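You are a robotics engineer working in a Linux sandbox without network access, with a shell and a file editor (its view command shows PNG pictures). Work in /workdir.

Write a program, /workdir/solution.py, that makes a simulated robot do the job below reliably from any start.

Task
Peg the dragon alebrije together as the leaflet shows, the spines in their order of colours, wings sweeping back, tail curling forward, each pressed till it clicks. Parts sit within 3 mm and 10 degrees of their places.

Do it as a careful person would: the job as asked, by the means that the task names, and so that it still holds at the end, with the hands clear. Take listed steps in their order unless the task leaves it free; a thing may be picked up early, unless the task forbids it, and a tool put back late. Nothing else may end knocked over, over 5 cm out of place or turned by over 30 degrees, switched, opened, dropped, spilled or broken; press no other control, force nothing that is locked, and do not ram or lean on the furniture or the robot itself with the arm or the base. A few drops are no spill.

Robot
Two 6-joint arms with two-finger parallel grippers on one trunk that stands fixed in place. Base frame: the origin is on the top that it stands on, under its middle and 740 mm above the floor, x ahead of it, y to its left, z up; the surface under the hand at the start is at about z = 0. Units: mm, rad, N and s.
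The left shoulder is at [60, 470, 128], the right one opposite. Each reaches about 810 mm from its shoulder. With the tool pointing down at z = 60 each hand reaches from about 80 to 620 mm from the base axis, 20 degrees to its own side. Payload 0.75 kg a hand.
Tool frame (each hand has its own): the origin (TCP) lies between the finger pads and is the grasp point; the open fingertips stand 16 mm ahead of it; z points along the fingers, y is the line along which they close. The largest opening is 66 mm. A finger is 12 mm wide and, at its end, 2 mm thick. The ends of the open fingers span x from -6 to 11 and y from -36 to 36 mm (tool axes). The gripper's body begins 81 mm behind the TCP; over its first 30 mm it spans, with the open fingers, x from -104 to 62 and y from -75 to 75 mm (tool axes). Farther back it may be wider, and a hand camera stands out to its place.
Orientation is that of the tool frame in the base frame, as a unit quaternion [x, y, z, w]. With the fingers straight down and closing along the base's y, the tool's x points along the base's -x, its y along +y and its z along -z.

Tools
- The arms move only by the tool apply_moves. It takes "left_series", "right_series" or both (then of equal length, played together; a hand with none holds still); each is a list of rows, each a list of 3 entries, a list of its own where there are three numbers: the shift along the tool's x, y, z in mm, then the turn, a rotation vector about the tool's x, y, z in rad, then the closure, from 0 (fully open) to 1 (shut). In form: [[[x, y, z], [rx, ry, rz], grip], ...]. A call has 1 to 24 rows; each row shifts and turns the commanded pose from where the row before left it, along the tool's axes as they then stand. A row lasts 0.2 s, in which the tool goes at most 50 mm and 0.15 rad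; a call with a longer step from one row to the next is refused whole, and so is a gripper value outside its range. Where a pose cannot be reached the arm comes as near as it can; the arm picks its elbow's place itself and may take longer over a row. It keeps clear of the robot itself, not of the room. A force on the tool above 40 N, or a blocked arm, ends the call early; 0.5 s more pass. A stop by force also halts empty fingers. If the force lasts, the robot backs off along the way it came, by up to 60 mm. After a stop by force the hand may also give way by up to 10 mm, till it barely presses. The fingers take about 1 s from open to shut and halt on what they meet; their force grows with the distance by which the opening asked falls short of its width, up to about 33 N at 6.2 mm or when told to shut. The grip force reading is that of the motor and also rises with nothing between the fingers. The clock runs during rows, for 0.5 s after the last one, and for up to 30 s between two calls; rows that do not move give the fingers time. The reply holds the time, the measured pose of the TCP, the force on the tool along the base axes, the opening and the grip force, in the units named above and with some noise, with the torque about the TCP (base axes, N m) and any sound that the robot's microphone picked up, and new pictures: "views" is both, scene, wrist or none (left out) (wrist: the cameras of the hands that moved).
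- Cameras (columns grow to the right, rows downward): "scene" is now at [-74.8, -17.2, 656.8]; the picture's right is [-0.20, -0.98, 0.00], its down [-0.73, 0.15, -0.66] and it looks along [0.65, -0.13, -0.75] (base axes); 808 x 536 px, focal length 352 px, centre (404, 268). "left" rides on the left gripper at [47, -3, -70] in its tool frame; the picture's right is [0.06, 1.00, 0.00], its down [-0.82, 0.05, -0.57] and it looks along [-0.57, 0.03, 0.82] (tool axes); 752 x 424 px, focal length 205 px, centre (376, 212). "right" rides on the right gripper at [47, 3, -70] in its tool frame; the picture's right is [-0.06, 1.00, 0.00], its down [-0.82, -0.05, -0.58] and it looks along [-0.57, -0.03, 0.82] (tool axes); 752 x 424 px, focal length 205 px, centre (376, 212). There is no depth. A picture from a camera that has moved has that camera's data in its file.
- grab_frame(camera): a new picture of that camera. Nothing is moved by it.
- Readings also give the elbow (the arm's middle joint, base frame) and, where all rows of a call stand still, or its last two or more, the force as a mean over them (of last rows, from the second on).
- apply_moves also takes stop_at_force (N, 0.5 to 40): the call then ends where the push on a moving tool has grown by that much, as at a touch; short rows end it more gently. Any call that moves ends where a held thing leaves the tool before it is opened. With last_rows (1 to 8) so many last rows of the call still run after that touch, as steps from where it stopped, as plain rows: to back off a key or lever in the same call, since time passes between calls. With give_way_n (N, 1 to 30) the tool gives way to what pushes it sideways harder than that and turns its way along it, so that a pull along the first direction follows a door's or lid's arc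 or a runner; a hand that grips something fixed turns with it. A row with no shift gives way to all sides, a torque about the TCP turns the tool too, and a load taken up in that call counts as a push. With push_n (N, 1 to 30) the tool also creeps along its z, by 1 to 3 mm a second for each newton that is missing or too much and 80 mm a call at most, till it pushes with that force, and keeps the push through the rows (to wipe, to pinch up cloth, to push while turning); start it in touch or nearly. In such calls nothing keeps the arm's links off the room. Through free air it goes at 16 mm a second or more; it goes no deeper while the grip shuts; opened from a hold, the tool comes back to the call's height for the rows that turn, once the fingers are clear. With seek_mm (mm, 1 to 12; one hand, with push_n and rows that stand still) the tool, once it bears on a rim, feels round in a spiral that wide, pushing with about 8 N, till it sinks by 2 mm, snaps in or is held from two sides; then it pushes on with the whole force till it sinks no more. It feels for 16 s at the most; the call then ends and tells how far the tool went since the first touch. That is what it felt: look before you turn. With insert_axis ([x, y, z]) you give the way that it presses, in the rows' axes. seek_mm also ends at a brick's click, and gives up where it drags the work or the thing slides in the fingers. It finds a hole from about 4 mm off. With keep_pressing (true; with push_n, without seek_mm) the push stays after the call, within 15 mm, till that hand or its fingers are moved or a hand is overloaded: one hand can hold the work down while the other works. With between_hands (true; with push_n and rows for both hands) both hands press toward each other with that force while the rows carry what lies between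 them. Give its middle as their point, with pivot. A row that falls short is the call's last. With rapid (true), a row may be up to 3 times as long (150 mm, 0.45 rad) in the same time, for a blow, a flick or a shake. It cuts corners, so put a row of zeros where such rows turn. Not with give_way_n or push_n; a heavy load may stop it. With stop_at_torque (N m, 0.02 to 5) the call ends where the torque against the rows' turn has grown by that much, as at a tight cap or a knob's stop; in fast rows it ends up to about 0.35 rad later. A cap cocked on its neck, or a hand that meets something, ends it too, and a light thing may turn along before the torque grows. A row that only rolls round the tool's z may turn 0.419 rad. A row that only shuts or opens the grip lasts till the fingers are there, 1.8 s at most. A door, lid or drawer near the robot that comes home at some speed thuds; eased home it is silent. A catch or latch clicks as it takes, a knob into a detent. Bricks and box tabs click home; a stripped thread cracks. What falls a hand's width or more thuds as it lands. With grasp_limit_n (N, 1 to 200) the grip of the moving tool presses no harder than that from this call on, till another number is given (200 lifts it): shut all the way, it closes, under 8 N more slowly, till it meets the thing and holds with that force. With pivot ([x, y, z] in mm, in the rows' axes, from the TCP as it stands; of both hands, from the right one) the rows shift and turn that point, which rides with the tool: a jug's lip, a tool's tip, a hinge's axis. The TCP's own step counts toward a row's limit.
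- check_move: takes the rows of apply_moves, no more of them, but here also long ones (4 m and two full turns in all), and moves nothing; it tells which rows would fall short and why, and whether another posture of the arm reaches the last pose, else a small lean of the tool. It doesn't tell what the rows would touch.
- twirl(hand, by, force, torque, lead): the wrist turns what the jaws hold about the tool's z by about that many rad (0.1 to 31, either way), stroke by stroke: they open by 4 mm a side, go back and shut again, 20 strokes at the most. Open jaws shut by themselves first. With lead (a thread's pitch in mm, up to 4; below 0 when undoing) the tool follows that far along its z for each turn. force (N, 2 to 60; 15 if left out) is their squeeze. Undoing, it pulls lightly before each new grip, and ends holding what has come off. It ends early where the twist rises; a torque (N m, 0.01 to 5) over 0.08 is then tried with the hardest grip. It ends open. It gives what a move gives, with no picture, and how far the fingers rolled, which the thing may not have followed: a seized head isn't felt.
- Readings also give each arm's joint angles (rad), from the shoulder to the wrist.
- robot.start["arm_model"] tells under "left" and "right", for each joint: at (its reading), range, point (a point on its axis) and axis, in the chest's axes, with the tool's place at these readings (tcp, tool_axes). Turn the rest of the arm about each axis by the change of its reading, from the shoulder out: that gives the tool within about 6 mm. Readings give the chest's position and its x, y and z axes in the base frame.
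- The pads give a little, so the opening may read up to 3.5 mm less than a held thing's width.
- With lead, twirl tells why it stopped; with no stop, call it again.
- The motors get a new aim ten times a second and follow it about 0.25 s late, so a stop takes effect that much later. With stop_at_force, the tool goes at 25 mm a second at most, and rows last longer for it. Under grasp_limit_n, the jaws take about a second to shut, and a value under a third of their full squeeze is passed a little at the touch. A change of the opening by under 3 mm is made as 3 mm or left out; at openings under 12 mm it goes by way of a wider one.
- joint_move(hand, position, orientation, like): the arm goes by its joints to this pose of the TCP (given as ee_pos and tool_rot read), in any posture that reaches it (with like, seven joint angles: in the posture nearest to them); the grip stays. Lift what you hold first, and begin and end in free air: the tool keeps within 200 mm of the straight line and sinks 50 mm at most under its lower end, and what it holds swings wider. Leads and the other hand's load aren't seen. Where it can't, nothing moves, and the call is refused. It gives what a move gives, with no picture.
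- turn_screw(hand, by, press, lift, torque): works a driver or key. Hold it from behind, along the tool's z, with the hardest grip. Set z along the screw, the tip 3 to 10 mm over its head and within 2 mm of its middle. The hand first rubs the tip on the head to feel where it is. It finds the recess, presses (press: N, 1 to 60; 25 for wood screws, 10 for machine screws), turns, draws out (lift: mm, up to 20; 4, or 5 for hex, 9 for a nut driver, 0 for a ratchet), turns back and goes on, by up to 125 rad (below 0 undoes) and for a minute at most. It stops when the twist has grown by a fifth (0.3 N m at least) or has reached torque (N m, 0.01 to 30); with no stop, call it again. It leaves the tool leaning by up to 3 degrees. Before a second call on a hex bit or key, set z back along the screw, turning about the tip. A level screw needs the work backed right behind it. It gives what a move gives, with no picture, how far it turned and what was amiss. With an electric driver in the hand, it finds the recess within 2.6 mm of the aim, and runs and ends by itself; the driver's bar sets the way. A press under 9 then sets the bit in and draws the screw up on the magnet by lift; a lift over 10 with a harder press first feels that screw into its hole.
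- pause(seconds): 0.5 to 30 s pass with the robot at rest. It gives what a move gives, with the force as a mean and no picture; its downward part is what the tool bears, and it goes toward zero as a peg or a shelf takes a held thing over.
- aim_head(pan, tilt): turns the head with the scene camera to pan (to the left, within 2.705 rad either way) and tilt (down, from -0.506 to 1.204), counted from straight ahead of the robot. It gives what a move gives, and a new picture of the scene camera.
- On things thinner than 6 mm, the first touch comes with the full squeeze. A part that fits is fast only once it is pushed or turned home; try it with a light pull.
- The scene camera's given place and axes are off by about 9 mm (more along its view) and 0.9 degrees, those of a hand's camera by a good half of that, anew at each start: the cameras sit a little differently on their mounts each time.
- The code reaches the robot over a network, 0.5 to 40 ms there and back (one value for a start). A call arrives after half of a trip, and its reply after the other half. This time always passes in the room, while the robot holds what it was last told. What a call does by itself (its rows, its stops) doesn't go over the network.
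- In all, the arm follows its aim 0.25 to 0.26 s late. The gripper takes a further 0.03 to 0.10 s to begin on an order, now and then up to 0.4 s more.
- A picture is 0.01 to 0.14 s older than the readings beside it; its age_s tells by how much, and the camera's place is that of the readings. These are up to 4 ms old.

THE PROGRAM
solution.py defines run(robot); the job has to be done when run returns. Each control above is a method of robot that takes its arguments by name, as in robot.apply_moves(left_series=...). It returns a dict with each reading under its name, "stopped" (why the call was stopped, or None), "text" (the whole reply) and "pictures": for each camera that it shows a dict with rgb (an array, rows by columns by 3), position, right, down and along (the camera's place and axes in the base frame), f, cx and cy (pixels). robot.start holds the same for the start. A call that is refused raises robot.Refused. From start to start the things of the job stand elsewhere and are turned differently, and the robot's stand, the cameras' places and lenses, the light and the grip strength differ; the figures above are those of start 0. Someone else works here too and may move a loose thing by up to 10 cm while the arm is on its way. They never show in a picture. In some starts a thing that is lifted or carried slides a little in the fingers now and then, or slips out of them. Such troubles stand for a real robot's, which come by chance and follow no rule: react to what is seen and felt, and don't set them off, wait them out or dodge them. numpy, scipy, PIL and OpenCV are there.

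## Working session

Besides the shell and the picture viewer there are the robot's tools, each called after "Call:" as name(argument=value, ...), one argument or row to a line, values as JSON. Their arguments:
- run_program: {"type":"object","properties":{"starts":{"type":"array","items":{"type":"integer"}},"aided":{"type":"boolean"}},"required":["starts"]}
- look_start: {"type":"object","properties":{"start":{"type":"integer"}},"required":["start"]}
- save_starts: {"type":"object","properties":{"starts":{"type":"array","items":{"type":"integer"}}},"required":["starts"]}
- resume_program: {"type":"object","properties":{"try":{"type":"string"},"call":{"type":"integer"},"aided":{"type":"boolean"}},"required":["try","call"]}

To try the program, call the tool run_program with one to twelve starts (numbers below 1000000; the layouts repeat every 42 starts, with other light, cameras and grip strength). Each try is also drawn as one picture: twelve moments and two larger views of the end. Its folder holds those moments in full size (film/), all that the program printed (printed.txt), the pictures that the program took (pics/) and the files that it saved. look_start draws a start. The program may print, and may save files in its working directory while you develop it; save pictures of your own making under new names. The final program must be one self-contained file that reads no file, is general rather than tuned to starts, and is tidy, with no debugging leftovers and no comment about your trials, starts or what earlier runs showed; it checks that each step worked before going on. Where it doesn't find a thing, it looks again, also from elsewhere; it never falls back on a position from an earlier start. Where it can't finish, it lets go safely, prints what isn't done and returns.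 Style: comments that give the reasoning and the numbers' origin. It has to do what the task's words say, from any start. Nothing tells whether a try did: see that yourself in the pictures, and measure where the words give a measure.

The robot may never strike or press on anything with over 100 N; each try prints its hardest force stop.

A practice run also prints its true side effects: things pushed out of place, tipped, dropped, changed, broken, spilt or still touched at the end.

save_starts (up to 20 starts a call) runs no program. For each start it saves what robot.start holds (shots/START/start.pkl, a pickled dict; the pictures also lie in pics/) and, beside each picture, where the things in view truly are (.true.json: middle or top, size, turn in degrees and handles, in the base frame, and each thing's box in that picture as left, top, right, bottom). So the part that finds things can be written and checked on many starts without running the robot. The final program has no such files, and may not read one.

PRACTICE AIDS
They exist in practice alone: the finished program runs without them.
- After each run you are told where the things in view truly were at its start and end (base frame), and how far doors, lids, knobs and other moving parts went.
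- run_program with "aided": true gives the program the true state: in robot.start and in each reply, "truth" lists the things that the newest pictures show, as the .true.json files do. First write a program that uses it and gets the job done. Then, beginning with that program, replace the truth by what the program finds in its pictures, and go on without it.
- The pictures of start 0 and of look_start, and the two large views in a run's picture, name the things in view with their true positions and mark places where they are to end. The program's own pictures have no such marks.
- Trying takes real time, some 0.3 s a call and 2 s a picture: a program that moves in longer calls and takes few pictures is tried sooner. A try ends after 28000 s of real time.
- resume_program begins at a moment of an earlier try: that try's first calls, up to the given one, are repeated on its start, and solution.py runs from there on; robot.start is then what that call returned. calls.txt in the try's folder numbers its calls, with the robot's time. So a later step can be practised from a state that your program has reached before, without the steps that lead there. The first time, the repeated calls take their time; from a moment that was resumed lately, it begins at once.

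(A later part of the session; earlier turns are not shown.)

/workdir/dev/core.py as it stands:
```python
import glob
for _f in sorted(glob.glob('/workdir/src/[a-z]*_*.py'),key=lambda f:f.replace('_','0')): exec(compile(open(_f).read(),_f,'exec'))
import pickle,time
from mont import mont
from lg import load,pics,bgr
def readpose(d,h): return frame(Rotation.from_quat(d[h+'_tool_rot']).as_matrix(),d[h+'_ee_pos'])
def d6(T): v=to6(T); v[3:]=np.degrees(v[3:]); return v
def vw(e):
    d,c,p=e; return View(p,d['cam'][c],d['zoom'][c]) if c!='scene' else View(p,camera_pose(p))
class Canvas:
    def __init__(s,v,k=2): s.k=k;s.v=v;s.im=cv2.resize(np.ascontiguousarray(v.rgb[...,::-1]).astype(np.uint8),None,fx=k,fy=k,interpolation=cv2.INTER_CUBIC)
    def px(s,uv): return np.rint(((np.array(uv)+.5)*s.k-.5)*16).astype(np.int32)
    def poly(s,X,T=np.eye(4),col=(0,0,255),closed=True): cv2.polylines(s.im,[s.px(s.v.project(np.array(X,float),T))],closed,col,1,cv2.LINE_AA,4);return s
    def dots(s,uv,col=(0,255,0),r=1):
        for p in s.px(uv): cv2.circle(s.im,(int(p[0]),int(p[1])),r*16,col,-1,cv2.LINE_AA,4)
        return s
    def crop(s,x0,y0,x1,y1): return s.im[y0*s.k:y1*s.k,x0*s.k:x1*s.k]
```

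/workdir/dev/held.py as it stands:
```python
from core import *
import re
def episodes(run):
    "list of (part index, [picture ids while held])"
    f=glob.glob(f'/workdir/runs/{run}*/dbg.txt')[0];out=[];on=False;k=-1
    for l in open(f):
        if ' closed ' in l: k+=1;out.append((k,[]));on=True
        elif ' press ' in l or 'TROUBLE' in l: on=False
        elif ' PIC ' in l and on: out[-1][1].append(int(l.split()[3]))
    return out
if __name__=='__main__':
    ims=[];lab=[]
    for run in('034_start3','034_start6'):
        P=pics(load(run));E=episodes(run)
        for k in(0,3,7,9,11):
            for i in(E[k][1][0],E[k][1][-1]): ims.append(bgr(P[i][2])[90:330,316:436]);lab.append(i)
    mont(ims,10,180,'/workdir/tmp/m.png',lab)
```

```bash
cd /workdir; sed -n 1,420p src/e_job.py
```

```text
# ---------------------------------------------------------------------------
# The job
# ---------------------------------------------------------------------------

CRUISE = 255.0  # at this height of the TCP, a carried peg passes 20 mm over the finished dragon


def aim(point, yaw, pitch, distance):
    """Tool pose that shows a point in the free part of the hand's picture, above the fingers."""
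    T = turn(z=yaw) @ DOWN @ turn(y=pitch)
    return shift(*(point - carry(T, np.array([47, 0, -70]) + distance * np.array([-np.sin(0.31), 0, np.cos(0.31)])))) @ T


class Job:
    def __init__(self, robot):
        self.rig, self.parts = Rig(robot), leaflet_steps()
        self.left, self.right = self.rig.arms
        self.paint = self.leaflet = self.overview = None
        self.bias = np.zeros(2)  # how far the head camera misplaces things
        self.holding = False  # whether the left hand holds the rump down

    # ----- where things are -----

    def other(self, arm):
        return self.right if arm is self.left else self.left

    def arm_for(self, part):
        return self.left if part.board == "left board" else self.right

    def on_board(self, board):
        return [p for p in self.parts if p.board == board and p.state == "board"]

    def empty_sockets(self, board):
        return [p.socket for p in self.parts if p.board == board and p.state != "board"]

    def dragon_balls(self, D, parts=None):
        parts = [p for p in self.parts if p.state in ("slot", "home")] if parts is None else parts
        return np.concatenate([placed(D, DRAGON)] + [placed(p.seated(D), p.balls) for p in parts])

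    def board_balls(self, board):
        B = self.rig.place(board)
        return np.concatenate([placed(B, BOARD_BALLS)] + [placed(p.standing(B), p.balls) for p in self.on_board(board)])

    def tall_balls(self):
        return POLE if self.leaflet is None else np.r_[POLE, placed(self.leaflet, LEAFLET)]

    def all_balls(self, arm):
        other = self.other(arm)
        return np.r_[self.tall_balls(), self.dragon_balls(self.rig.place("dragon")), self.board_balls("left board"),
                     self.board_balls("right board"), arm_balls(other, other.tool())]

    def rough_place(self, view, cues, thing, around, within, swing):
        if thing == "dragon":
            rating, T = search(view, dragon_template(cues), around, within, swing)
        else:
            spots = [(*p.socket, 36) for p in self.on_board(thing)]
            spots += [(p.socket[0] + 30, p.socket[1], 80) for p in self.on_board(thing) if p.top[1] > 80]
            rating, T = search(view, board_template(cues, np.array(spots).reshape(-1, 3)), around, within, swing)
        dbg('rough', thing, round(rating, 2), T[:2, 3], np.degrees(yaw_of(T)))
        return T if rating > 0.45 else None

    def survey(self):
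        """Find everything with the head camera, the arms out of its way."""
        missing, found = {"dragon": 0, "left board": 340, "right board": -340}, {}
        for pan, tilt in ((0, 1.0), (0.5, 0.85), (-0.5, 0.85)):
            picture = self.rig.call("aim_head", pan=pan, tilt=tilt)["pictures"]["scene"]
            view = View(picture, shift(*-self.bias) @ camera_pose(picture))
            cues = Cues(view)
            if pan == 0:
                self.overview = view
                rating, T = search(view, leaflet_template(cues), on_table(450, 0, -np.pi / 2), 280, 1.0)
                self.leaflet = T if rating > 0.25 else self.leaflet
            for thing, y in list(missing.items()):
                # At first a thing may be turned any way; later it has at most been pushed aside.
                around, within, swing = ((on_table(300, y, 0), 300, np.pi) if self.paint is None
                                         else (self.rig.place(thing), 200, 1.2))
                T = self.rough_place(view, cues, thing, around, within, swing)
                if T is not None:
                    found[thing] = T
                    del missing[thing]
            if not missing:
                return found
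        if self.paint is None:
            raise Trouble("not found: " + ", ".join(missing))
        return found

    def observe(self, arm, thing, picture=None):
        """Measure a thing's place in a hand picture. Returns its pose as seen, or None."""
        picture = arm.look() if picture is None else picture
        view, T, spread = arm.view(picture), self.rig.place(thing), self.rig.spread(arm, thing)
        unsure = np.hypot(*spread[:2]) > 25
        if thing != "dragon":
            found = fit_board(view, T, spread, 34 if unsure else 14, self.empty_sockets(thing))
        elif self.paint is not None:
            found = self.paint.fit(view, T, spread, 28 if unsure else 12)
        else:
            found = fit_slots(view, T, spread)
            if found is None and unsure:  # from afar, head and rump look much alike
                found = fit_slots(view, T @ turn(z=np.pi), spread)
                if found is not None:
                    self.rig.forget(thing, T @ turn(z=np.pi))
        if found is None:
            dbg('NOT SEEN', thing)
            return None
        seen = inv(view.pose) @ found[0]
        flat = self.rig.update(arm, thing, seen, found[1])
        dbg(arm.name, thing, 'innov', d6(inv(T) @ found[0]), flat, '->', self.rig.state[self.rig.THINGS[thing]] * [1, 1, 57.3])
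        return arm.camera() @ seen if flat else None

    # ----- getting about -----

    def travel(self, arm, goal, look=False):
        """Up, across and down to a pose, round the leaflet, the pole and the other arm."""
        def raised(T):
            top = arm.towards(T, CRUISE - T[2, 3])
            inward = np.r_[arm.shoulder[:2] - T[:2, 3], 0] / np.linalg.norm(arm.shoulder[:2] - T[:2, 3])
            high = [shift(*(d * inward + [0, 0, max(CRUISE - T[2, 3], 0)])) @ T for d in range(0, 100, 5)]
            return [top, next((T for T in high if arm.slack(T) > 0), top)]

        if np.linalg.norm(to6(inv(arm.tool()) @ goal) * [1, 1, 0, 100, 100, 100]) < 25:
            return arm.move(goal, look=look).get("pictures", {}).get(arm.name)
        balls, goal = self.all_balls(arm), arm.reading_for(goal)
        up, down = raised(arm.command), raised(goal)[::-1]
        a, b = arm.joints(up[1]), arm.joints(down[0])
        best = -np.inf, None
        # Ways by one or two corners, each drawn in toward the shoulder.
        for corners in [()] + [((share, radius),) for radius in (400, 330, 260) for share in (0.5, 0.8, 0.2)] + [
                ((0, radius), (1, radius)) for radius in (400, 330, 260)]:
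            via = []
            for share, radius in corners:
                q = a + share * (b - a)
                via.append(frame(arm.forward(q)[:3, :3], [*(arm.shoulder[:2] + radius * np.array([np.cos(q[0]), np.sin(q[0])])), CRUISE]))
            poses = arm.path(up[1], via + down[:1], 40, 0.25) + down[:1]
            room = min(min(clearance(arm, T, balls, arm.opening), 400 * (arm.slack(T) + 0.1)) for T in poses)
            if room > best[0] + 3:
                best = room, via
            if room > 30:
                break
        dbg('  travel', arm.name, goal[:3, 3], 'room', round(best[0]), len(best[1]))
        reply = arm.play(arm.rows(up + best[1] + down + [goal]) + arm.still(1), look=look)
        return reply["pictures"][arm.name] if look else None

    def park(self, arm):
        goal = shift(290, arm.shoulder[1], 300) @ DOWN
        if np.linalg.norm(arm.read[:3, 3] - goal[:3, 3]) > 40:
            self.travel(arm, goal)

    def look_at(self, arm, point, yaw, pitch, distance):
        """A picture of a point from the free pose that comes nearest to the one asked for."""
        balls = self.all_balls(arm)
        changes = [(0.26 * i, 0.15 * j, 30 * k) for i in range(-11, 13) for j in range(-6, 3) for k in range(3)]
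        for turned, tilted, farther in sorted(changes, key=lambda c: 0.4 * abs(c[0]) + abs(c[1]) + c[2] / 150):
            T = aim(point, yaw + turned, pitch + tilted, distance + farther)
            if arm.slack(T) > 0.08 and np.hypot(*(T[:2, 3] - arm.shoulder[:2])) > 150 and clearance(arm, T, balls, 66) > 30:
                return self.travel(arm, T, look=True)
        raise Trouble(f"the {arm.name} hand has no place to look from")

    def across(self, arm, T):
        """The hand's yaw that lays a thing's length across the picture, with the camera on the near side."""
        out = np.arctan2(*(T[:2, 3] - arm.shoulder[:2])[::-1])
        return min((yaw_of(T) + side * np.pi / 2 for side in (-1, 1)), key=lambda yaw: abs(wrap(yaw - out)))

    # ----- getting to know the robot and the things -----

    def calibrate(self, rough, aside):
        """Look at the dragon and its own board with each hand, and learn the arms' errors from that."""
        self.rig.reset()
        for thing, T in rough.items():
            self.rig.forget(thing, T)
        paint, sightings, spines = Paint(), 0, []
        for arm in sorted(self.rig.arms, key=lambda arm: np.linalg.norm(arm.shoulder - rough["dragon"][:3, 3])):
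            board, shots, boards = arm.name + " board", [], []
            # Views from differing sides and slants tell the joints' offsets from the camera's.
            for x, turned, pitch in ((-40, 0, 0.15), (30, 0, 0.15), (-10, -0.5 * arm.side, -0.35)):
                D = self.rig.place("dragon")
                picture = self.look_at(arm, carry(D, [x, 0, 100]), self.across(arm, D) + turned + aside, pitch, 175)
                shots.append((picture, arm.opening))
                seen = self.observe(arm, "dragon", picture)
                if seen is not None:
                    paint.learn(arm.view(picture), seen)
                    sightings += 1
            for turned, pitch, opening in ((0, 0, 66), (np.pi / 2, 0, 40), (0, -0.4, 66)):
                B = self.rig.place(board)
                arm.open_to(opening)
                picture = self.look_at(arm, carry(B, [0, 0, 18]), yaw_of(B) + turned + aside, pitch, 210)
                shots.append((picture, arm.opening))
                seen = self.observe(arm, board, picture)
                if seen is not None:
                    boards.append((arm.view(picture), seen))
            self.park(arm)
            fingers = find_fingers([(View(picture, arm.mount, arm.zoom), opening) for picture, opening in shots])
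            if fingers is None or len(boards) < 2 or sightings < 2:
                raise Trouble(f"the {arm.name} camera did not make out its fingers, its board and the dragon")
            arm.fingers = inv(arm.mount) @ fingers
            dbg('fingers', d6(fingers), 'cal', np.degrees(self.rig.state[arm.errors][:6]))
            if arm is self.left:
                self.sort_spines(boards)
        return paint

    def sort_spines(self, boards):
        """Give each colour the socket in which it stands."""
        shown = np.zeros((7, 7))
        for view, B in boards:
            cues = Cues(view)
            uv = view.project([np.c_[lattice(x + np.arange(-5, 6), y + np.arange(-2, 3)), np.full(55, 40)]
                               for x, y in SPINE_SOCKETS], B)
            shown += [view.sample(uv, np.float32(cues.paint * np.exp(-(cues.hue_off(hue) / 16) ** 2))).mean(1)
                      for hue in HUES.values()]
        colours, sockets = linear_sum_assignment(shown, maximize=True)
        dbg('colours', sockets, shown[colours, sockets])
        for part, socket in zip(self.parts, sockets):
            part.socket = SPINE_SOCKETS[socket]

    def has_moved(self, thing, before):
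        """Whether a thing looks different in two head pictures taken alike."""
        balls = self.dragon_balls(self.rig.place(thing)) if thing == "dragon" else self.board_balls(thing)
        uv = before.project(balls[::3, None, :3] + np.pad(lattice(range(-12, 13, 3), range(-12, 13, 3)), ((0, 0), (0, 1))))
        old, new = (view.sample(uv[before.holds(uv)]) for view in (before, self.overview))
        share = np.mean(np.abs(old - new * old.mean(0) / new.mean(0)).max(1) > 40)
        dbg('changed', thing, round(share, 3))
        return share > 0.05

    def prepare(self):
        """A thing that is moved during the calibration would spoil it, so it is then done again."""
        for arm in self.rig.arms:
            arm.move(shift(290, arm.shoulder[1], 300) @ DOWN)
        rough = self.survey()
        for aside in (0, 0.3, -0.3, 0.6, -0.6):
            before = self.overview
            try:
                paint = self.calibrate(rough, aside)
            except Trouble as trouble:
                print(trouble)
                dbg('TROUBLE', trouble)
                paint = None
                self.get_clear()
            again = self.survey()
            if paint is not None and not any([self.has_moved(thing, before) for thing in rough]):
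                break
            rough = again
        if paint is None:
            raise Trouble("the cameras could not be calibrated")
        self.paint = paint
        self.bias = np.median([T[:2, 3] - self.rig.place(thing)[:2, 3] for thing, T in rough.items()], axis=0)
        if self.leaflet is not None:
            self.leaflet = shift(*-self.bias) @ self.leaflet

    # ----- the dragon's place -----

    def needs_hold(self, part):
        """The head overhangs the front legs: a push of 10 N there tips the dragon."""
        return bool(SLOTS[part.slot, 0] < -60)

    def grasps(self, part):
        return part.grasps if part.hold is None else [inv(part.hold.pose)]

    def best_grasp(self, part, D):
        """The grasp with the most room at the board and at the dragon, and that room in mm."""
        arm, tall = self.arm_for(part), self.tall_balls()
        if self.needs_hold(part):
            tall = np.r_[tall, arm_balls(self.left, D @ RUMP)]
        earlier = self.dragon_balls(D, self.parts[:self.parts.index(part)])
        options = []
        for grasp in self.grasps(part):
            put = part.seated(D) @ grasp
            room = min(clearance(arm, put, tall), 150 * arm.slack(shift(z=65) @ put), 200 * (3.05 - abs(arm.joints(put)[5])))
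            if self.needs_hold(part):
                room = min(room, 150 * self.left.slack(shift(z=90) @ D @ RUMP), clearance(self.left, D @ RUMP, self.tall_balls(), 66))
            if part.hold is None:
                take = part.standing(self.rig.place(part.board)) @ grasp
                fixed = min(clearance(arm, take, self.tall_balls()), 150 * arm.slack(take))
                room = min(room, clearance(arm, take, np.r_[earlier, tall[len(self.tall_balls()):]]), np.inf if fixed > 0 else fixed)
                options.append((min(room, fixed, 25) - 1e-3 * len(options), room, grasp))
            else:
                options.append((room, room, grasp))
        return max(options, key=lambda option: option[0])[1:]

    def plan_room(self, part, margin):
        """A slide to a place that suits this part and the others of its stage, if possible the next stage too."""
        stages = [[p for p in self.parts[k:m] if p.state in ("board", "hand")] for k, m in ((0, 7), (7, 11), (11, 14))]
        now = next(k for k, stage in enumerate(stages) if part in stage)
        stages = [stage for stage in stages[now:] if stage]

        def reach(stage, D):
            """Least slack of the arms' joints over the ends of a stage."""
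            slacks = [np.max([self.arm_for(p).slack(p.seated(D) @ shift(z=65) @ grasp) for grasp in self.grasps(p)], axis=0)
                      for p in (stage[0], stage[-1])]
            return np.min(slacks + [self.left.slack(D @ shift(z=90) @ RUMP)] * self.needs_hold(stage[0]), axis=0)

        def beyond(D):
            return len(stages) > 1 and reach(stages[1], D) < 0.8 * margin / 150

        def wanted(D):
            own = reach(stages[0], D)
            return np.where(own > margin / 150, 600 * np.maximum(0.4 - own, 0), np.inf) + 500 * beyond(D)  # a bent arm is stiffer

        def fault(D):
            if any(self.best_grasp(p, D)[0] < margin for p in stages[0][::-1]):
                return np.inf
            if len(stages) == 1 or beyond(D):
                return 0
            return 500 * any(self.best_grasp(p, D)[0] < 0.8 * margin for p in stages[1][::-1])

        free = [arm for arm in self.rig.arms if not any(p.state == "hand" and self.arm_for(p) is arm for p in self.parts)]
        taken = {p.name for p in self.parts if p.state in ("slot", "home")}
        grasps = [RUMP] * ("tail" not in taken) + [SNOUT_LEANING if "horn" in taken else SNOUT]
        plates = np.array([[*arm.shoulder[:2], 0, 125] for arm in self.rig.arms])
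        tall = self.tall_balls()
        low = np.r_[tall[tall[:, 2] < 190], plates, self.board_balls("left board"), self.board_balls("right board")]
        holds = [(arm, grasp) for arm in free for grasp in grasps]
        return holds and plan_slide(self.rig.place("dragon"), low, tall[tall[:, 2] > 110], holds, wanted, fault)

    def grip_dragon(self, arm, grasp):
        arm.open_to(66)
        self.approach(arm, "dragon", lambda: shift(z=85) @ self.rig.place("dragon") @ grasp)
        target = self.rig.place("dragon") @ grasp
        arm.move(shift(z=60) @ target, shift(z=20) @ target, stride=20)
        arm.hover(target, np.zeros(3), 2.5)
        arm.open_to(0)
        self.rig.touch("dragon")
        dbg('dragon grip', arm.opening, arm.force)
        if not 30 < arm.opening < 60:
            arm.open_to(66)
            raise Trouble("the dragon is not between the fingers")

    def let_go(self, arm):
        arm.open_to(66)
        self.rig.touch("dragon")
        self.holding = False
        return arm.rise(100, look=True)["pictures"][arm.name]

    def slide(self, arm, grasp, poses):
        planned = self.rig.place("dragon")
        self.park(self.other(arm))
        self.grip_dragon(arm, grasp)
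        start, lag = arm.tool(), inv(arm.read) @ arm.command
        goals = [D @ inv(planned) @ start for D in poses]
        try:
            if np.linalg.norm(to6(inv(planned) @ self.rig.place("dragon")) * [1, 1, 0, 0, 0, 150]) > 25:
                raise Trouble("the dragon is not where the slide was planned from")
            arm.play(arm.rows([arm.reading_for(T) @ lag for T in goals], 8, 0.05) + arm.still(1))
            # The load leaves the hand up to 15 mm behind: make that up, then take the strain off the arm.
            behind = np.clip(goals[-1][:2, 3] - arm.tool()[:2, 3], -15, 15)
            arm.play(arm.rows([shift(*behind) @ arm.command], 4) + arm.still(1))
            dbg('slid', behind, d6(inv(goals[-1]) @ arm.tool()), arm.force, arm.opening)
            arm.jump(shift(*-0.7 * behind) @ arm.command)
        finally:
            D = arm.tool() @ inv(start) @ self.rig.place("dragon")
            picture = self.let_go(arm)
            self.rig.forget("dragon", D)
        if self.observe(arm, "dragon", picture) is None:
            self.locate(arm, "dragon")
        dbg('slid off by', d6(inv(poses[-1]) @ self.rig.place("dragon")))

    def make_room(self, part):
        """Slide the dragon until the hands reach this part's slot and those of its stage."""
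        unfinished = False
        for _ in range(12):
            stage = [p for p in self.parts if p.state in ("board", "hand") and self.arm_for(p) is self.arm_for(part)
                     and self.needs_hold(p) == self.needs_hold(part)]
            room = min(self.best_grasp(p, self.rig.place("dragon"))[0] for p in stage)
            dbg('room', part.name, round(room))
            if room > 8 and not unfinished:
                return
            self.hold_down(False)
            legs = self.plan_room(part, 22) or (room <= 8 and self.plan_room(part, 12))
            if not legs:
                break
            # The dragon strays a little from the plan, so it is looked at again after each stretch.
            (arm, grasp), poses = legs[0]
            count = len(poses) if len(poses) < 13 else 9
            unfinished = len(legs) > 1 or count < len(poses)
            dbg('SLIDE', arm.name, grasp[0, 3], [len(leg[1]) for leg in legs], poses[count - 1][:2, 3], np.degrees(yaw_of(poses[count - 1])))
            self.slide(arm, grasp, poses[:count])
        if self.best_grasp(part, self.rig.place("dragon"))[0] < 0:
            raise Trouble(f"there is no room to work on the {part.name}")

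    def locate(self, arm, thing):
        """Look at a thing from well above, and from another side if need be."""
        T = self.rig.place(thing)
        for turned in (0, 0.8, -0.8):
            picture = self.look_at(arm, carry(T, [0, 0, 100 if thing == "dragon" else 18]), self.across(arm, T) + turned, 0, 220)
            if self.observe(arm, thing, picture) is not None:
                return
            self.rig.forget(thing)
        raise Trouble(f"the {thing} is not where it was")

    def approach(self, arm, thing, goal):
        """Go to a pose over a thing, goal(), and see that the thing is still there."""
        for _ in range(2):
            picture = self.travel(arm, goal(), look=True)
            self.check_hold(arm, picture)
            if self.observe(arm, thing, picture) is None:
                self.locate(arm, thing)
            elif np.linalg.norm((goal() - arm.tool())[:2, 3]) < 25:
                return
        raise Trouble(f"the {thing} does not show from where the hand has to work")

    # ----- one part -----

    def check_hold(self, arm, picture):
        """See how the part in this hand, if any, lies there now."""
        for part in self.parts:
            if part.state == "hand" and self.arm_for(part) is arm:
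                if arm.opening < part.thickness / 3:
                    part.state, part.hold = "lost", None
                    raise Trouble(f"the {part.name} has slipped out")
                quality = part.hold.follow(arm.own_view(picture))
                dbg('  held', round(quality, 2), part.hold.slide * [1, 1, 57.3], d6(inv(part.hold.first) @ part.hold.pose @ shift(z=-PEG))[[0, 2, 4]] + [0, PEG, 0], arm.opening)

    def pick(self, part):
        arm, grasp = self.arm_for(part), self.best_grasp(part, self.rig.place("dragon"))[1]

        def target(height):
            return shift(z=height) @ part.standing(self.rig.place(part.board)) @ grasp

        arm.open_to(part.opening)
        clear = max(p.top[1] for p in self.on_board(part.board)) + 45 - grasp[2, 3]
        self.approach(arm, part.board, lambda: target(max(clear, 85)))
        arm.move(target(clear), target(40), stride=20)
```

```bash
cd /workdir; sed -n 420,584p src/e_job.py; cat dev/lb.py; cat dev/dbg.py
```

```text
        arm.move(target(clear), target(40), stride=20)
        self.observe(arm, part.board)
        arm.hover(target(0), np.zeros(3), 0.9)
        picture = arm.open_to(0, look=True)["pictures"][arm.name]
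        off, board = to6(inv(target(0)) @ arm.tool()), inv(arm.tool()) @ self.rig.place(part.board)
        dbg('closed', arm.opening, arm.force, d6(inv(target(0)) @ arm.tool()))
        if abs(arm.opening - part.thickness + 1) > 3:
            arm.open_to(part.opening)
            raise Trouble(f"the {part.name} is not between the fingers")
        # The pads centre the part and lay it flat; along them it stays as it stood.
        part.state, part.hold = "hand", Hold(part, inv(grasp @ from6(off * [1, 0, 1, 0, 1, 0])), arm.own_view(picture))
        if part.lean:  # a leaning peg binds in its socket
            peg = part.standing(self.rig.place(part.board)) @ shift(z=-PEG / 2)
            arm.jump(peg @ turn(y=-part.lean / 2) @ inv(peg) @ arm.command)
        picture = arm.rise(80, look=True)["pictures"][arm.name]
        self.rig.touch(part.board)
        self.check_hold(arm, picture)
        if self.observe(arm, part.board, picture) is None and fit_board(
                arm.view(picture), arm.tool() @ board, [5, 5, 5, 0.08, 0.08, 0.04], 30, self.empty_sockets(part.board)):
            arm.move(target(4), stride=6)
            arm.open_to(part.opening)
            part.state, part.hold = "board", None
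            raise Trouble(f"the board came up with the {part.name}")

    def insert(self, part):
        """Set the peg into its slot, feeling round a little where it meets the rim."""
        arm = self.arm_for(part)

        def target(x, y, height):
            return part.seated(self.rig.place("dragon")) @ shift(x, y, height + PEG) @ inv(part.hold.pose)

        def where():
            return carry(inv(part.seated(self.rig.place("dragon"))) @ arm.tool() @ part.hold.pose, [0, 0, -PEG])

        # Where the camera would look past an end of the dragon, the first look is taken from nearer its middle.
        eye = carry(inv(self.rig.place("dragon")) @ target(0, 0, 0), [47, 0, -70])[0]
        self.approach(arm, "dragon", lambda: target(np.clip(eye, -140, 130) - eye, 0, 64))
        arm.move(target(0, 0, 55), target(0, 0, 24), stride=20)
        # A slot takes a tip from 1.3 mm off. Along the pads, where the part can slide, the search goes wider.
        for x, y in ((0, 0), (0, 0), (2, 0), (-2, 0), (0, 1.6), (0, -1.6), (4, 0), (-4, 0)):
            picture = arm.look()
            self.check_hold(arm, picture)
            self.observe(arm, "dragon", picture)
            arm.hover(target(x, y, 4), carry(part.hold.pose, [0, 0, -PEG]), 0.55)
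            log, step, free = [where()], -4.5 - where()[2], min(arm.force[2], 5)
            # The rim stops the tip about 1 mm below the slot's nominal height; friction alone may hold the arm up too.
            for _ in range(6):
                arm.jump(shift(z=step) @ arm.command)
                log += [where(), arm.force[2]]
                step = -2.5
                if where()[2] < -6.5 or arm.force[2] > free + (5 if where()[2] > -4 else 8):
                    break
            dbg('PECK', part.name, (x, y), round(free), *log)
            self.rig.touch("dragon")
            if where()[2] < -6.5:
                return
            arm.rise(25)
        raise Trouble(f"the {part.name} did not find its slot")

    def push(self, arm, forces, depth):
        """Press harder and harder until a click; then take the load off again."""
        clicks, command, start = self.rig.clicks, arm.command, arm.tool()[2, 3]
        for force in forces:
            arm.play(arm.still(6), push_n=force)
            dbg('  press', force, round(start - arm.tool()[2, 3], 1), arm.force, arm.opening)
            if self.rig.clicks > clicks or start - arm.tool()[2, 3] > depth:
                break
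        arm.jump(shift(z=arm.tool()[2, 3] - start - 2) @ command)
        self.rig.touch("dragon")
        return self.rig.clicks > clicks

    def press_in_grip(self, part):
        arm = self.arm_for(part)
        left = (arm.tool() @ part.hold.pose)[2, 3] - SLOTS[part.slot, 2] - SEAT
        # The fingers slip from about 22 N; on a horn they do so from 16 N, and turn it.
        clicked = self.push(arm, (8, 12) if part.name == "horn" else (8, 13, 18, 24, 30), left + 4)
        arm.open_to(part.thickness + 9)
        part.state, part.hold = "home" if clicked else "slot", None
        arm.rise(part.top[1] + 30)

    def press_on_top(self, part):
        """Where the part slips in the grip before it clicks, the shut fingertips press on its top."""
        arm, grasp = self.arm_for(part), self.best_grasp(part, self.rig.place("dragon"))[1]

        def target(height):
            return part.seated(self.rig.place("dragon")) @ shift(part.top[0], 0, part.top[1] + 18 + height) @ frame(
                (turn(z=yaw_of(grasp @ DOWN)) @ DOWN)[:3, :3]) @ shift(-2.5)

        arm.open_to(30)
        self.approach(arm, "dragon", lambda: target(30))
        arm.open_to(0)
        arm.hover(target(8), np.array([2.5, 0, 18]), 0.7)
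        if self.push(arm, (8, 14, 20, 25, 30), 16):
            part.state = "home"
        arm.rise(30)

    def hold_down(self, wanted):
        if wanted and not self.holding:
            self.park(self.right)
            self.grip_dragon(self.left, RUMP)
            self.left.play(self.left.still(6), push_n=10, keep_pressing=True)
            dbg('hold', self.left.force, d6(inv(self.rig.place("dragon") @ RUMP) @ self.left.tool()))
            self.holding = True
        elif self.holding and not wanted:
            self.left.jump(self.left.command)
            self.let_go(self.left)

    def mount(self, part):
        arm = self.arm_for(part)
        if part.state != "slot":
            self.make_room(part)
        self.hold_down(self.needs_hold(part))
        if not self.holding:
            self.park(self.other(arm))
        if part.state == "board":
            self.pick(part)
        if part.state == "hand":
            self.insert(part)
            self.press_in_grip(part)
        if part.state == "slot":
            self.press_on_top(part)
        if part.state != "home":
            raise Trouble(f"the {part.name} has not clicked")

    def get_clear(self):
        self.hold_down(False)
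        for arm in self.rig.arms:
            self.park(arm)

    def recover(self):
        """Get clear, and see whether anything has been moved."""
        self.get_clear()
        for thing, T in self.survey().items():
            change = to6(inv(self.rig.place(thing)) @ T)
            dbg('survey', thing, d6(inv(self.rig.place(thing)) @ T))
            if np.linalg.norm(change[:2]) > 16 or abs(change[5]) > 0.13:
                self.rig.forget(thing, T)
                arm = min(self.rig.arms, key=lambda arm: np.linalg.norm(arm.shoulder - T[:3, 3]))
                self.locate(arm, thing)
                self.park(arm)

    def work(self):
        self.prepare()
        for part in self.parts:
            for attempt in range(6 * (part.state != "home")):
                dbg('=====', part.name, part.state)
                try:
                    if attempt:
                        self.recover()
                    self.mount(part)
                    break
                except Trouble as trouble:
                    print(f"{part.name}: {trouble}")
                    dbg('TROUBLE', trouble)
                    if part.state == "lost":
                        self.recover()
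                        break
            if part.state != "home":
                break
        self.get_clear()
        print("not done:", [p.name for p in self.parts if p.state != "home"])


def run(robot):
    Job(robot).work()
from core import *
from held import episodes
def stands_out(view, T):
    points = lattice(range(-112, 113, 2), range(-72, 73, 2))
    beyond = np.maximum(np.abs(points[:, 0]) - 100, np.abs(points[:, 1]) - 60)
    uv = view.project(np.c_[points, np.full(len(points), 18)], T)
    colours = view.sample(uv)
    r,g,b=colours.T
    wood = view.holds(uv) & (r>g) & (g>1.1*b) & (b>0.35*r) & (r>60)
    pale = yellowness(colours)
    return np.median(pale[wood & (beyond < -3) & (beyond > -12)]) - np.median(pale[wood & (beyond > 3)])
parts=leaflet_steps()
for run in('034_start1','034_start3','034_start6','034_start5','032'):
    L=load(run);P=pics(L);o=[]
    for k,ids in episodes(run):
        d,c,p=P[ids[0]];B=on_table(*d['state'][Rig.THINGS[parts[k].board]]);v=vw(P[ids[0]])
        o.append(f"{stands_out(v,B)*1000:.0f}/{stands_out(v,shift(z=80)@B)*1000:.0f}")
    print(run,*o)

# ---- development aids (not in the final file) ----
import pickle as _pk, traceback as _tb
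np.set_printoptions(precision=2,suppress=True,linewidth=220)
_LOG=[];_TXT=open('dbg.txt','w');_ST={'t':0,'n':0}
def dbg(*a): print(f"[{_ST['n']} {_ST['t']:.0f}]",*a,file=_TXT,flush=True)
def d6(T): v=to6(T); v[3:]=np.degrees(v[3:]); return v
_call=Rig.call
def _logged(self,name,**kw):
    rep=_call(self,name,**kw);_ST['t']=rep.get('time',_ST['t']);_ST['n']+=name not in('grab_frame','check_move')
    d={k:v for k,v in rep.items() if k!='pictures'};d.update(call=name,n=_ST['n'],kw={k:v for k,v in kw.items() if 'series' not in k})
    d['pictures']={c:{**p,'rgb':cv2.imencode('.png',np.asarray(p['rgb']))[1]} for c,p in rep.get('pictures',{}).items()}
    d['cam']={a.name:a.camera() for a in self.arms};d['tool']={a.name:a.tool() for a in self.arms};d['zoom']={a.name:a.zoom for a in self.arms};d['state']=self.state.copy();d['cmd0']={a.name:a.command.copy() for a in self.arms};d['rows']={k:v for k,v in kw.items() if 'series' in k}
    _LOG.append(d)
    extra=[l for l in rep['text'].split('\n') if not l.startswith(('time','left_','right_','left j','right j','chest','head','taken','stops so far','hardest','left joints','right joints'))]
    if extra or rep.get('stopped'): dbg('REPLY',rep.get('stopped'),extra)
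    if d['pictures']: dbg('PIC',sum(len(e['pictures']) for e in _LOG)-1,*d['pictures'])
    _ST['rig']=self
    return rep
Rig.call=_logged
_run=run
def run(robot):
    try: _run(robot)
    except Exception: dbg(_tb.format_exc()); print(_tb.format_exc()[-600:])
    finally: _pk.dump(_LOG,open('log.pkl','wb'))
def snapshot(job,tag):
    r=job.rig.robot;job.rig.robot=None
    d={'job':{k:v for k,v in job.__dict__.items() if k not in('rig','left','right','parts','paint','overview')},'rig':{k:v for k,v in job.rig.__dict__.items() if k not in('left','right','arms','robot')},
       'arms':[{k:v for k,v in a.__dict__.items() if k!='rig'} for a in job.rig.arms],'parts':[{k:v for k,v in p.__dict__.items() if k in('state','socket','arm')}|{'hold':p.hold and p.hold.__dict__} for p in job.parts]}
    job.rig.robot=r;_pk.dump(d,open(f'snap_{tag}.pkl','wb'))
    if job.paint is not None and not _ST.get('paint'): _pk.dump(job.paint.__dict__,open('paint.pkl','wb'));_ST['paint']=1
def restore(robot,folder,n):
    import glob;folder=glob.glob(f'/workdir/runs/{folder}*')[0]
    d=_pk.load(open(f'{folder}/snap_{n}.pkl','rb'));st=robot.start
    class R0: start={**st,'pictures':_pk.load(open('/workdir/shots/0/start.pkl','rb'))['pictures']}
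    job=Job(R0);job.rig.robot=robot;job.__dict__.update(d['job']);job.rig.__dict__.update(d['rig'])
    for a,x in zip(job.rig.arms,d['arms']): a.__dict__.update(x)
    for a,x in zip(job.parts,d['parts']):
        a.__dict__.update(x)
        if a.hold: h=Hold.__new__(Hold);h.__dict__.update(a.hold);a.hold=h
    job.paint=Paint();job.paint.__dict__.update(_pk.load(open(f'{folder}/paint.pkl','rb')));_ST['n']=n;job.prepare=lambda:None
    return job
_mount=Job.mount
def _m(self,part):
    snapshot(self,_ST['n']);return _mount(self,part)
Job.mount=_m
```

```bash
cd /workdir; cat src/a_geom.py src/c_rig.py
```

```text
import cv2
import numpy as np
from scipy import ndimage
from scipy.optimize import linear_sum_assignment, minimize
from scipy.spatial.transform import Rotation

# ---------------------------------------------------------------------------
# Frames: 4 x 4 matrices, in mm and rad.
# ---------------------------------------------------------------------------


def frame(axes=np.eye(3), origin=(0, 0, 0)):
    T = np.eye(4)
    T[:3, :3], T[:3, 3] = axes, origin
    return T


def shift(x=0.0, y=0.0, z=0.0):
    return frame(origin=(x, y, z))


def turn(x=0.0, y=0.0, z=0.0):
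    return frame(Rotation.from_rotvec([x, y, z]).as_matrix())


def from6(v):
    return shift(*v[:3]) @ turn(*v[3:6])


def to6(T):
    return np.r_[T[:3, 3], Rotation.from_matrix(T[:3, :3]).as_rotvec()]


def inv(T):
    return frame(T[:3, :3].T, -T[:3, :3].T @ T[:3, 3])


def carry(T, points):
    return np.asarray(points, float) @ T[:3, :3].T + T[:3, 3]


def on_table(x, y, yaw):
    """Pose of a thing that stands on the table; for arrays, a stack of poses."""
    T = np.tile(np.eye(4), np.shape(yaw) + (1, 1))
    T[..., 0, 0] = T[..., 1, 1] = np.cos(yaw)
    T[..., 1, 0], T[..., 0, 1], T[..., 0, 3], T[..., 1, 3] = np.sin(yaw), -np.sin(yaw), x, y
    return T


def yaw_of(T):
    return np.arctan2(T[1, 0], T[0, 0])


def wrap(angle):
    return (angle + np.pi) % (2 * np.pi) - np.pi


def jacobian(function, x, step=1e-4):
    base = function(x)
    return base, np.array([function(x + step * e) - base for e in np.eye(len(x))]).T / step


DOWN = frame(np.diag([-1.0, 1.0, -1.0]))  # fingers down, hand camera on the -x side

# ---------------------------------------------------------------------------
# The arms, and what is learnt about their errors
# ---------------------------------------------------------------------------


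class Trouble(Exception):
    """A step did not go as planned; the job looks round and takes it up again."""


class Arm:
    """One arm. Its "read" poses are those of the motors; "true" ones are corrected by the cameras."""

    def __init__(self, rig, name, first):
        start = rig.robot.start
        model = start["arm_model"][name]
        points = np.array(model["point"], float)
        self.rig, self.name = rig, name
        self.side = 1 if name == "left" else -1
        self.errors = slice(first, first + 13)  # in the filter: 6 joint offsets, the camera's mount and lens
        self.shoulder = points[1] + start["chest position"]
        self.upper, self.fore = np.linalg.norm(points[3] - points[1]), np.linalg.norm(points[5] - points[3])
        self.hand = np.linalg.norm(model["tcp"] - points[5])
        upper = points[3] - points[1]
        self.crank = np.arctan2(upper @ np.cross(model["axis"][1], [0, 0, 1]), upper[2]) - model["at"][1]
        self.take(start)
        self.command, self.grip, self.lags = self.read, 0.0, []
        self.mount = inv(self.read) @ camera_pose(start["pictures"][name])
        self.fingers = inv(self.mount)  # in the camera's frame

    def take(self, reply):
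        axes = Rotation.from_quat(reply[self.name + "_tool_rot"]).as_matrix()
        self.read = frame(axes, reply[self.name + "_ee_pos"])
        self.opening, self.angles = reply[self.name + "_grip_width"], list(reply[self.name + "_joint angles"])
        self.force = np.array(reply.get(self.name + "_mean force", reply[self.name + "_force"]), float)

    def forward(self, q):
        T = shift(*self.shoulder) @ turn(z=q[0]) @ turn(y=q[1] + self.crank) @ shift(z=self.upper)
        T = T @ turn(y=q[2] - self.crank) @ shift(z=self.fore)
        return T @ turn(z=q[3]) @ turn(y=q[4]) @ turn(z=q[5]) @ shift(z=self.hand)

    def joints(self, T):
        """Elbow-up joint angles for a pose or a stack of them; beyond reach, those of the stretched arm."""
        x, y, z = np.moveaxis(T[..., :3, 3] - self.hand * T[..., :3, 2] - self.shoulder, -1, 0)
        bend = (x * x + y * y + z * z - self.upper ** 2 - self.fore ** 2) / (2 * self.upper * self.fore)
        azimuth, bend = np.arctan2(y, x), np.arccos(np.clip(bend, -1, 1))
        lean = np.arctan2(np.hypot(x, y), z) - np.arctan2(self.fore * np.sin(bend), self.upper + self.fore * np.cos(bend))
        # The rows of the tool's axes, turned back through the waist and then through the forearm's slope.
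        u, v, w = np.moveaxis(T[..., :3, :3], (-2, -1), (0, 1))
        u, v = np.cos(azimuth) * u + np.sin(azimuth) * v, np.cos(azimuth) * v - np.sin(azimuth) * u
        u, w = np.cos(lean + bend) * u - np.sin(lean + bend) * w, np.cos(lean + bend) * w + np.sin(lean + bend) * u
        return np.array([azimuth, lean - self.crank, bend + self.crank, np.arctan2(v[2], u[2]),
                         np.arccos(np.clip(w[2], -1, 1)), np.arctan2(w[1], -w[0])])

    def slack(self, T):
        """Least room (rad) to a joint's limit, the stretched elbow or the straight wrist."""
        q = self.joints(T)
        return np.min([q[1] + 1.8, 1.22 - q[1], q[2] - 0.4, 3.1 - q[2], 2.0 - abs(q[3]),
                       q[4] - 0.15, 2.199 - q[4], 3.05 - abs(q[5])], axis=0)

    def camera(self, read=None, state=None):
        read = self.read if read is None else read
        error = (self.rig.state if state is None else state)[self.errors]
        q = self.joints(read)
        return self.forward(q + error[:6]) @ inv(self.forward(q)) @ read @ self.mount @ from6(error[6:12])

    def tool(self, read=None):
        return self.camera(read) @ self.fingers

    def reading_for(self, target):
        read = target
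        for _ in range(3):
            read = read @ inv(self.tool(read)) @ target
        return read

    def view(self, picture):
        return View(picture, self.camera(), self.zoom)

    def own_view(self, picture):
        """The picture as a view in the tool frame."""
        return View(picture, inv(self.fingers), self.zoom)

    @property
    def zoom(self):
        return 1 + self.rig.state[self.errors][-1]

    def links(self, T):
        """Shoulder, elbow and wrist."""
        azimuth, lean = self.joints(T)[:2] + [0, self.crank]
        up = np.array([np.cos(azimuth) * np.sin(lean), np.sin(azimuth) * np.sin(lean), np.cos(lean)])
        return np.array([self.shoulder, self.shoulder + self.upper * up, carry(T, [0, 0, -self.hand])])

    def path(self, start, goals, stride=30.0, swing=0.13):
        """Poses along straight lines through the goals; the wrist turns the way that its joints allow."""
        poses = []
        for goal in goals:
            q0, q1, way = self.joints(start), self.joints(goal), goal[:3, 3] - start[:3, 3]
            direct = to6(inv(start) @ goal)
            by_joints = max(np.linalg.norm(direct[3:]), abs(q1[5] - q0[5])) > 0.6

            def between(share):
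                turned = self.forward(q0 + share * (q1 - q0)) if by_joints and share < 1 else start @ from6(share * direct)
                return frame(turned[:3, :3], start[:3, 3] + share * way)

            probe = [between(s) for s in np.linspace(0, 1, 7)]
            turning = 6 * max(np.linalg.norm(to6(inv(a) @ b)[3:]) for a, b in zip(probe, probe[1:]))
            count = int(np.ceil(max(np.linalg.norm(way) / stride, turning / swing) - 0.01))
            poses += [between(k / count) for k in range(1, count + 1)]
            start = goal
        return poses

    def rows(self, goals, stride=30.0, swing=0.13):
        rows, here = [], self.command
        for pose in self.path(here, goals, stride, swing):
            step = to6(inv(here) @ pose)
            step[:3] = step[:3].round(1)  # as the robot rounds them
            rows.append([step[:3].tolist(), step[3:].tolist(), self.grip])
            here = here @ from6(step)
        return rows

    def still(self, count):
        return [[[0, 0, 0], [0, 0, 0], self.grip] for _ in range(count)]

    def play(self, rows, look=False, **options):
        """Send rows, 24 to a call. After a stop, the command is taken to be where the tool is."""
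        for k in range(0, len(rows), 24):
            views = "wrist" if look and k + 24 >= len(rows) else "none"
            reply = self.rig.call("apply_moves", views=views, **{self.name + "_series": rows[k:k + 24]}, **options)
            for row in rows[k:k + 24]:
                self.command = self.command @ from6(row[0] + row[1])
            if reply["stopped"]:
                self.command = self.read
                raise Trouble(f"the {self.name} arm was stopped ({reply['stopped']})")
        return reply

    def move(self, *targets, stride=30.0, rest=1, **options):
        return self.play(self.rows([self.reading_for(t) for t in targets], stride) + self.still(rest), **options)

    def jump(self, command):
        """A short move by the joints. Unlike rows, which scatter by a millimetre, it repeats to 0.2 mm."""
        command = frame(command[:3, :3], command[:3, 3].round())  # the robot takes whole millimetres
        reply = self.rig.call("joint_move", hand=self.name, position=command[:3, 3].tolist(), like=self.angles,
                              orientation=Rotation.from_matrix(command[:3, :3]).as_quat().round(4).tolist())
        self.command = self.read if reply["stopped"] else command
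        if reply["stopped"]:
            raise Trouble(f"the {self.name} arm was stopped ({reply['stopped']})")

    def lower(self, command):
        """Come down on a pose from above and from one side, so that friction leaves the same lag each time."""
        out = command[:2, 3] - self.shoulder[:2]
        self.jump(shift(*3 * np.array([out[1], -out[0]]) / np.linalg.norm(out), 16) @ command)
        self.jump(command)

    def hover(self, target, point, within):
        """Bring the tool to a true pose, with its given point (tool frame) less than so many mm off sideways."""
        # Friction leaves the tool up to a centimetre high or low, much as it did at the last hover near here.
        read, goal, log = self.reading_for(target), carry(target, point), []
        q = self.joints(read)
        lag = next((lag for place, lag in self.lags[::-1] if np.linalg.norm(place - goal) < 130), None)
        command = shift(z=4) @ read if lag is None else self.forward(q + lag) @ inv(self.forward(q)) @ read
        for attempt in range(7):
            self.lower(command)
            error, tilt = goal - carry(self.tool(), point), to6(target @ inv(self.tool()))[3:]
            log.append(error.round(1).tolist())
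            if np.linalg.norm(error) > 14 or np.linalg.norm(tilt) > 0.09:
                raise Trouble(f"something is in the {self.name} hand's way")
            if attempt < 2 and np.linalg.norm(tilt) > 0.012:
                command = frame(turn(*tilt)[:3, :3] @ command[:3, :3],
                                self.command[:3, 3] + target[:3, 3] - self.tool()[:3, 3])
            elif np.linalg.norm(error[:2]) < within + 0.05 * attempt and -2.2 < error[2] < 1.5:
                break
            else:
                command = shift(*error) @ (self.command if attempt < 3 else command)
        self.lags.append((goal, wrap(self.joints(self.command) - self.joints(self.read))))
        dbg('  hover', log, np.degrees(tilt))

    def rise(self, height, **options):
        """Straight up after a descent: shoulder, elbow and wrist first turn back through their friction."""
        q = self.joints(self.command)
        self.jump(shift(z=4) @ self.forward(q + [0, -0.015, -0.018, 0, 0.008, 0]) @ inv(self.forward(q)) @ self.command)
        self.jump(shift(z=14) @ self.command)
        return self.play(self.rows([self.towards(self.command, height - 18)], 20) + self.still(1), **options)

    def towards(self, T, height):
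        """The pose so much higher, or as high as the arm reaches straight above it."""
        return next((shift(z=z) @ T for z in np.arange(height, 0, -5) if self.slack(shift(z=z) @ T) > 0), T)

    def open_to(self, width, **options):
        self.grip = float(np.clip(1 - width / 66, 0, 1))
        return self.play(self.still(2), **options)

    def look(self):
        return self.play(self.still(1), look=True)["pictures"][self.name]


class Rig:
    """The robot, with a Kalman filter over its errors and the places of the things on the table."""
    THINGS = {"dragon": slice(26, 29), "left board": slice(29, 32), "right board": slice(32, 35)}

    def __init__(self, robot):
        self.robot, self.clicks = robot, 0
        self.left, self.right = self.arms = Arm(self, "left", 0), Arm(self, "right", 13)
        self.reset()

    def reset(self):
        self.state = np.zeros(35)
        # The stated errors: a few degrees over the joints, half a degree and some mm in a camera's mount.
        arm = [0.015, 0.015, 0.015, 0.03, 0.03, 0.04] + [7] * 3 + [0.006] * 3 + [0.008]
        self.covariance = np.diag(np.array(arm * 2 + [30, 30, 0.2] * 3, float) ** 2)

    def call(self, name, **arguments):
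        try:
            reply = getattr(self.robot, name)(**arguments)
        except self.robot.Refused as refusal:
            raise Trouble(f"the robot refused a move ({refusal})") from None
        self.clicks += "snap" in reply["text"]
        for arm in self.arms:
            if arm.name + "_ee_pos" in reply:
                arm.take(reply)
        return reply

    def place(self, thing):
        return on_table(*self.state[self.THINGS[thing]])

    def forget(self, thing, T=None):
        """Treat a thing as moved, to T if that is given."""
        part = self.THINGS[thing]
        if T is not None:
            self.state[part] = T[0, 3], T[1, 3], yaw_of(T)
        self.covariance[part, :] = self.covariance[:, part] = 0
        self.covariance[part, part] = np.diag([30.0, 30.0, 0.2]) ** 2

    def touch(self, thing):
        """A thing that was touched may have slid by a few millimetres."""
        part = self.THINGS[thing]
        self.covariance[part, part] += np.diag([2.0, 2.0, 0.015]) ** 2

    def update(self, eye, thing, seen, evidence):
        """Take in a thing's pose as seen in the frame of a camera.

        Returns False where it fits no flat place on the table, as when the thing is tilted.
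        """
        part, zoom, size = self.THINGS[thing], eye.zoom, len(self.state)

        def misfit(x):
            change = to6(inv(eye.camera(state=x) @ from6(x[size:]) @ seen) @ on_table(*x[part]))
            return evidence @ np.r_[change, (1 + x[eye.errors][-1]) / zoom - 1, 1]

        # A single camera pose scatters by about 0.3 mm and 0.1 degrees round the model.
        scatter = np.diag([0.35] * 3 + [0.002] * 3) ** 2
        for moved in (False, True):
            if moved:
                self.forget(thing, eye.camera() @ seen)
            x = self.state
            for _ in range(2):
                r, J = jacobian(misfit, np.r_[x, np.zeros(6)])
                H = J[:, :size]
                r = r + H @ (self.state - x)
                S = H @ self.covariance @ H.T + J[:, size:] @ scatter @ J[:, size:].T + np.eye(7)
                gain = self.covariance @ H.T @ np.linalg.inv(S)
                x = self.state - gain @ r
            if r @ np.linalg.solve(S, r) < 27:  # chi-square of 7 values, passed once in 3000
                self.state, self.covariance = x, self.covariance - gain @ S @ gain.T
                return True
        return False

    def spread(self, eye, thing):
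        """Standard deviations of a thing's expected pose before a camera, allowing for a small push."""
        part, T = self.THINGS[thing], inv(eye.camera()) @ self.place(thing)
        _, J = jacobian(lambda x: to6(inv(eye.camera(state=x) @ T) @ on_table(*x[part])), self.state)
        return np.sqrt(np.diag(J @ self.covariance @ J.T) + np.array([8, 8, 0.7, 0.004, 0.004, 0.05]) ** 2)
```

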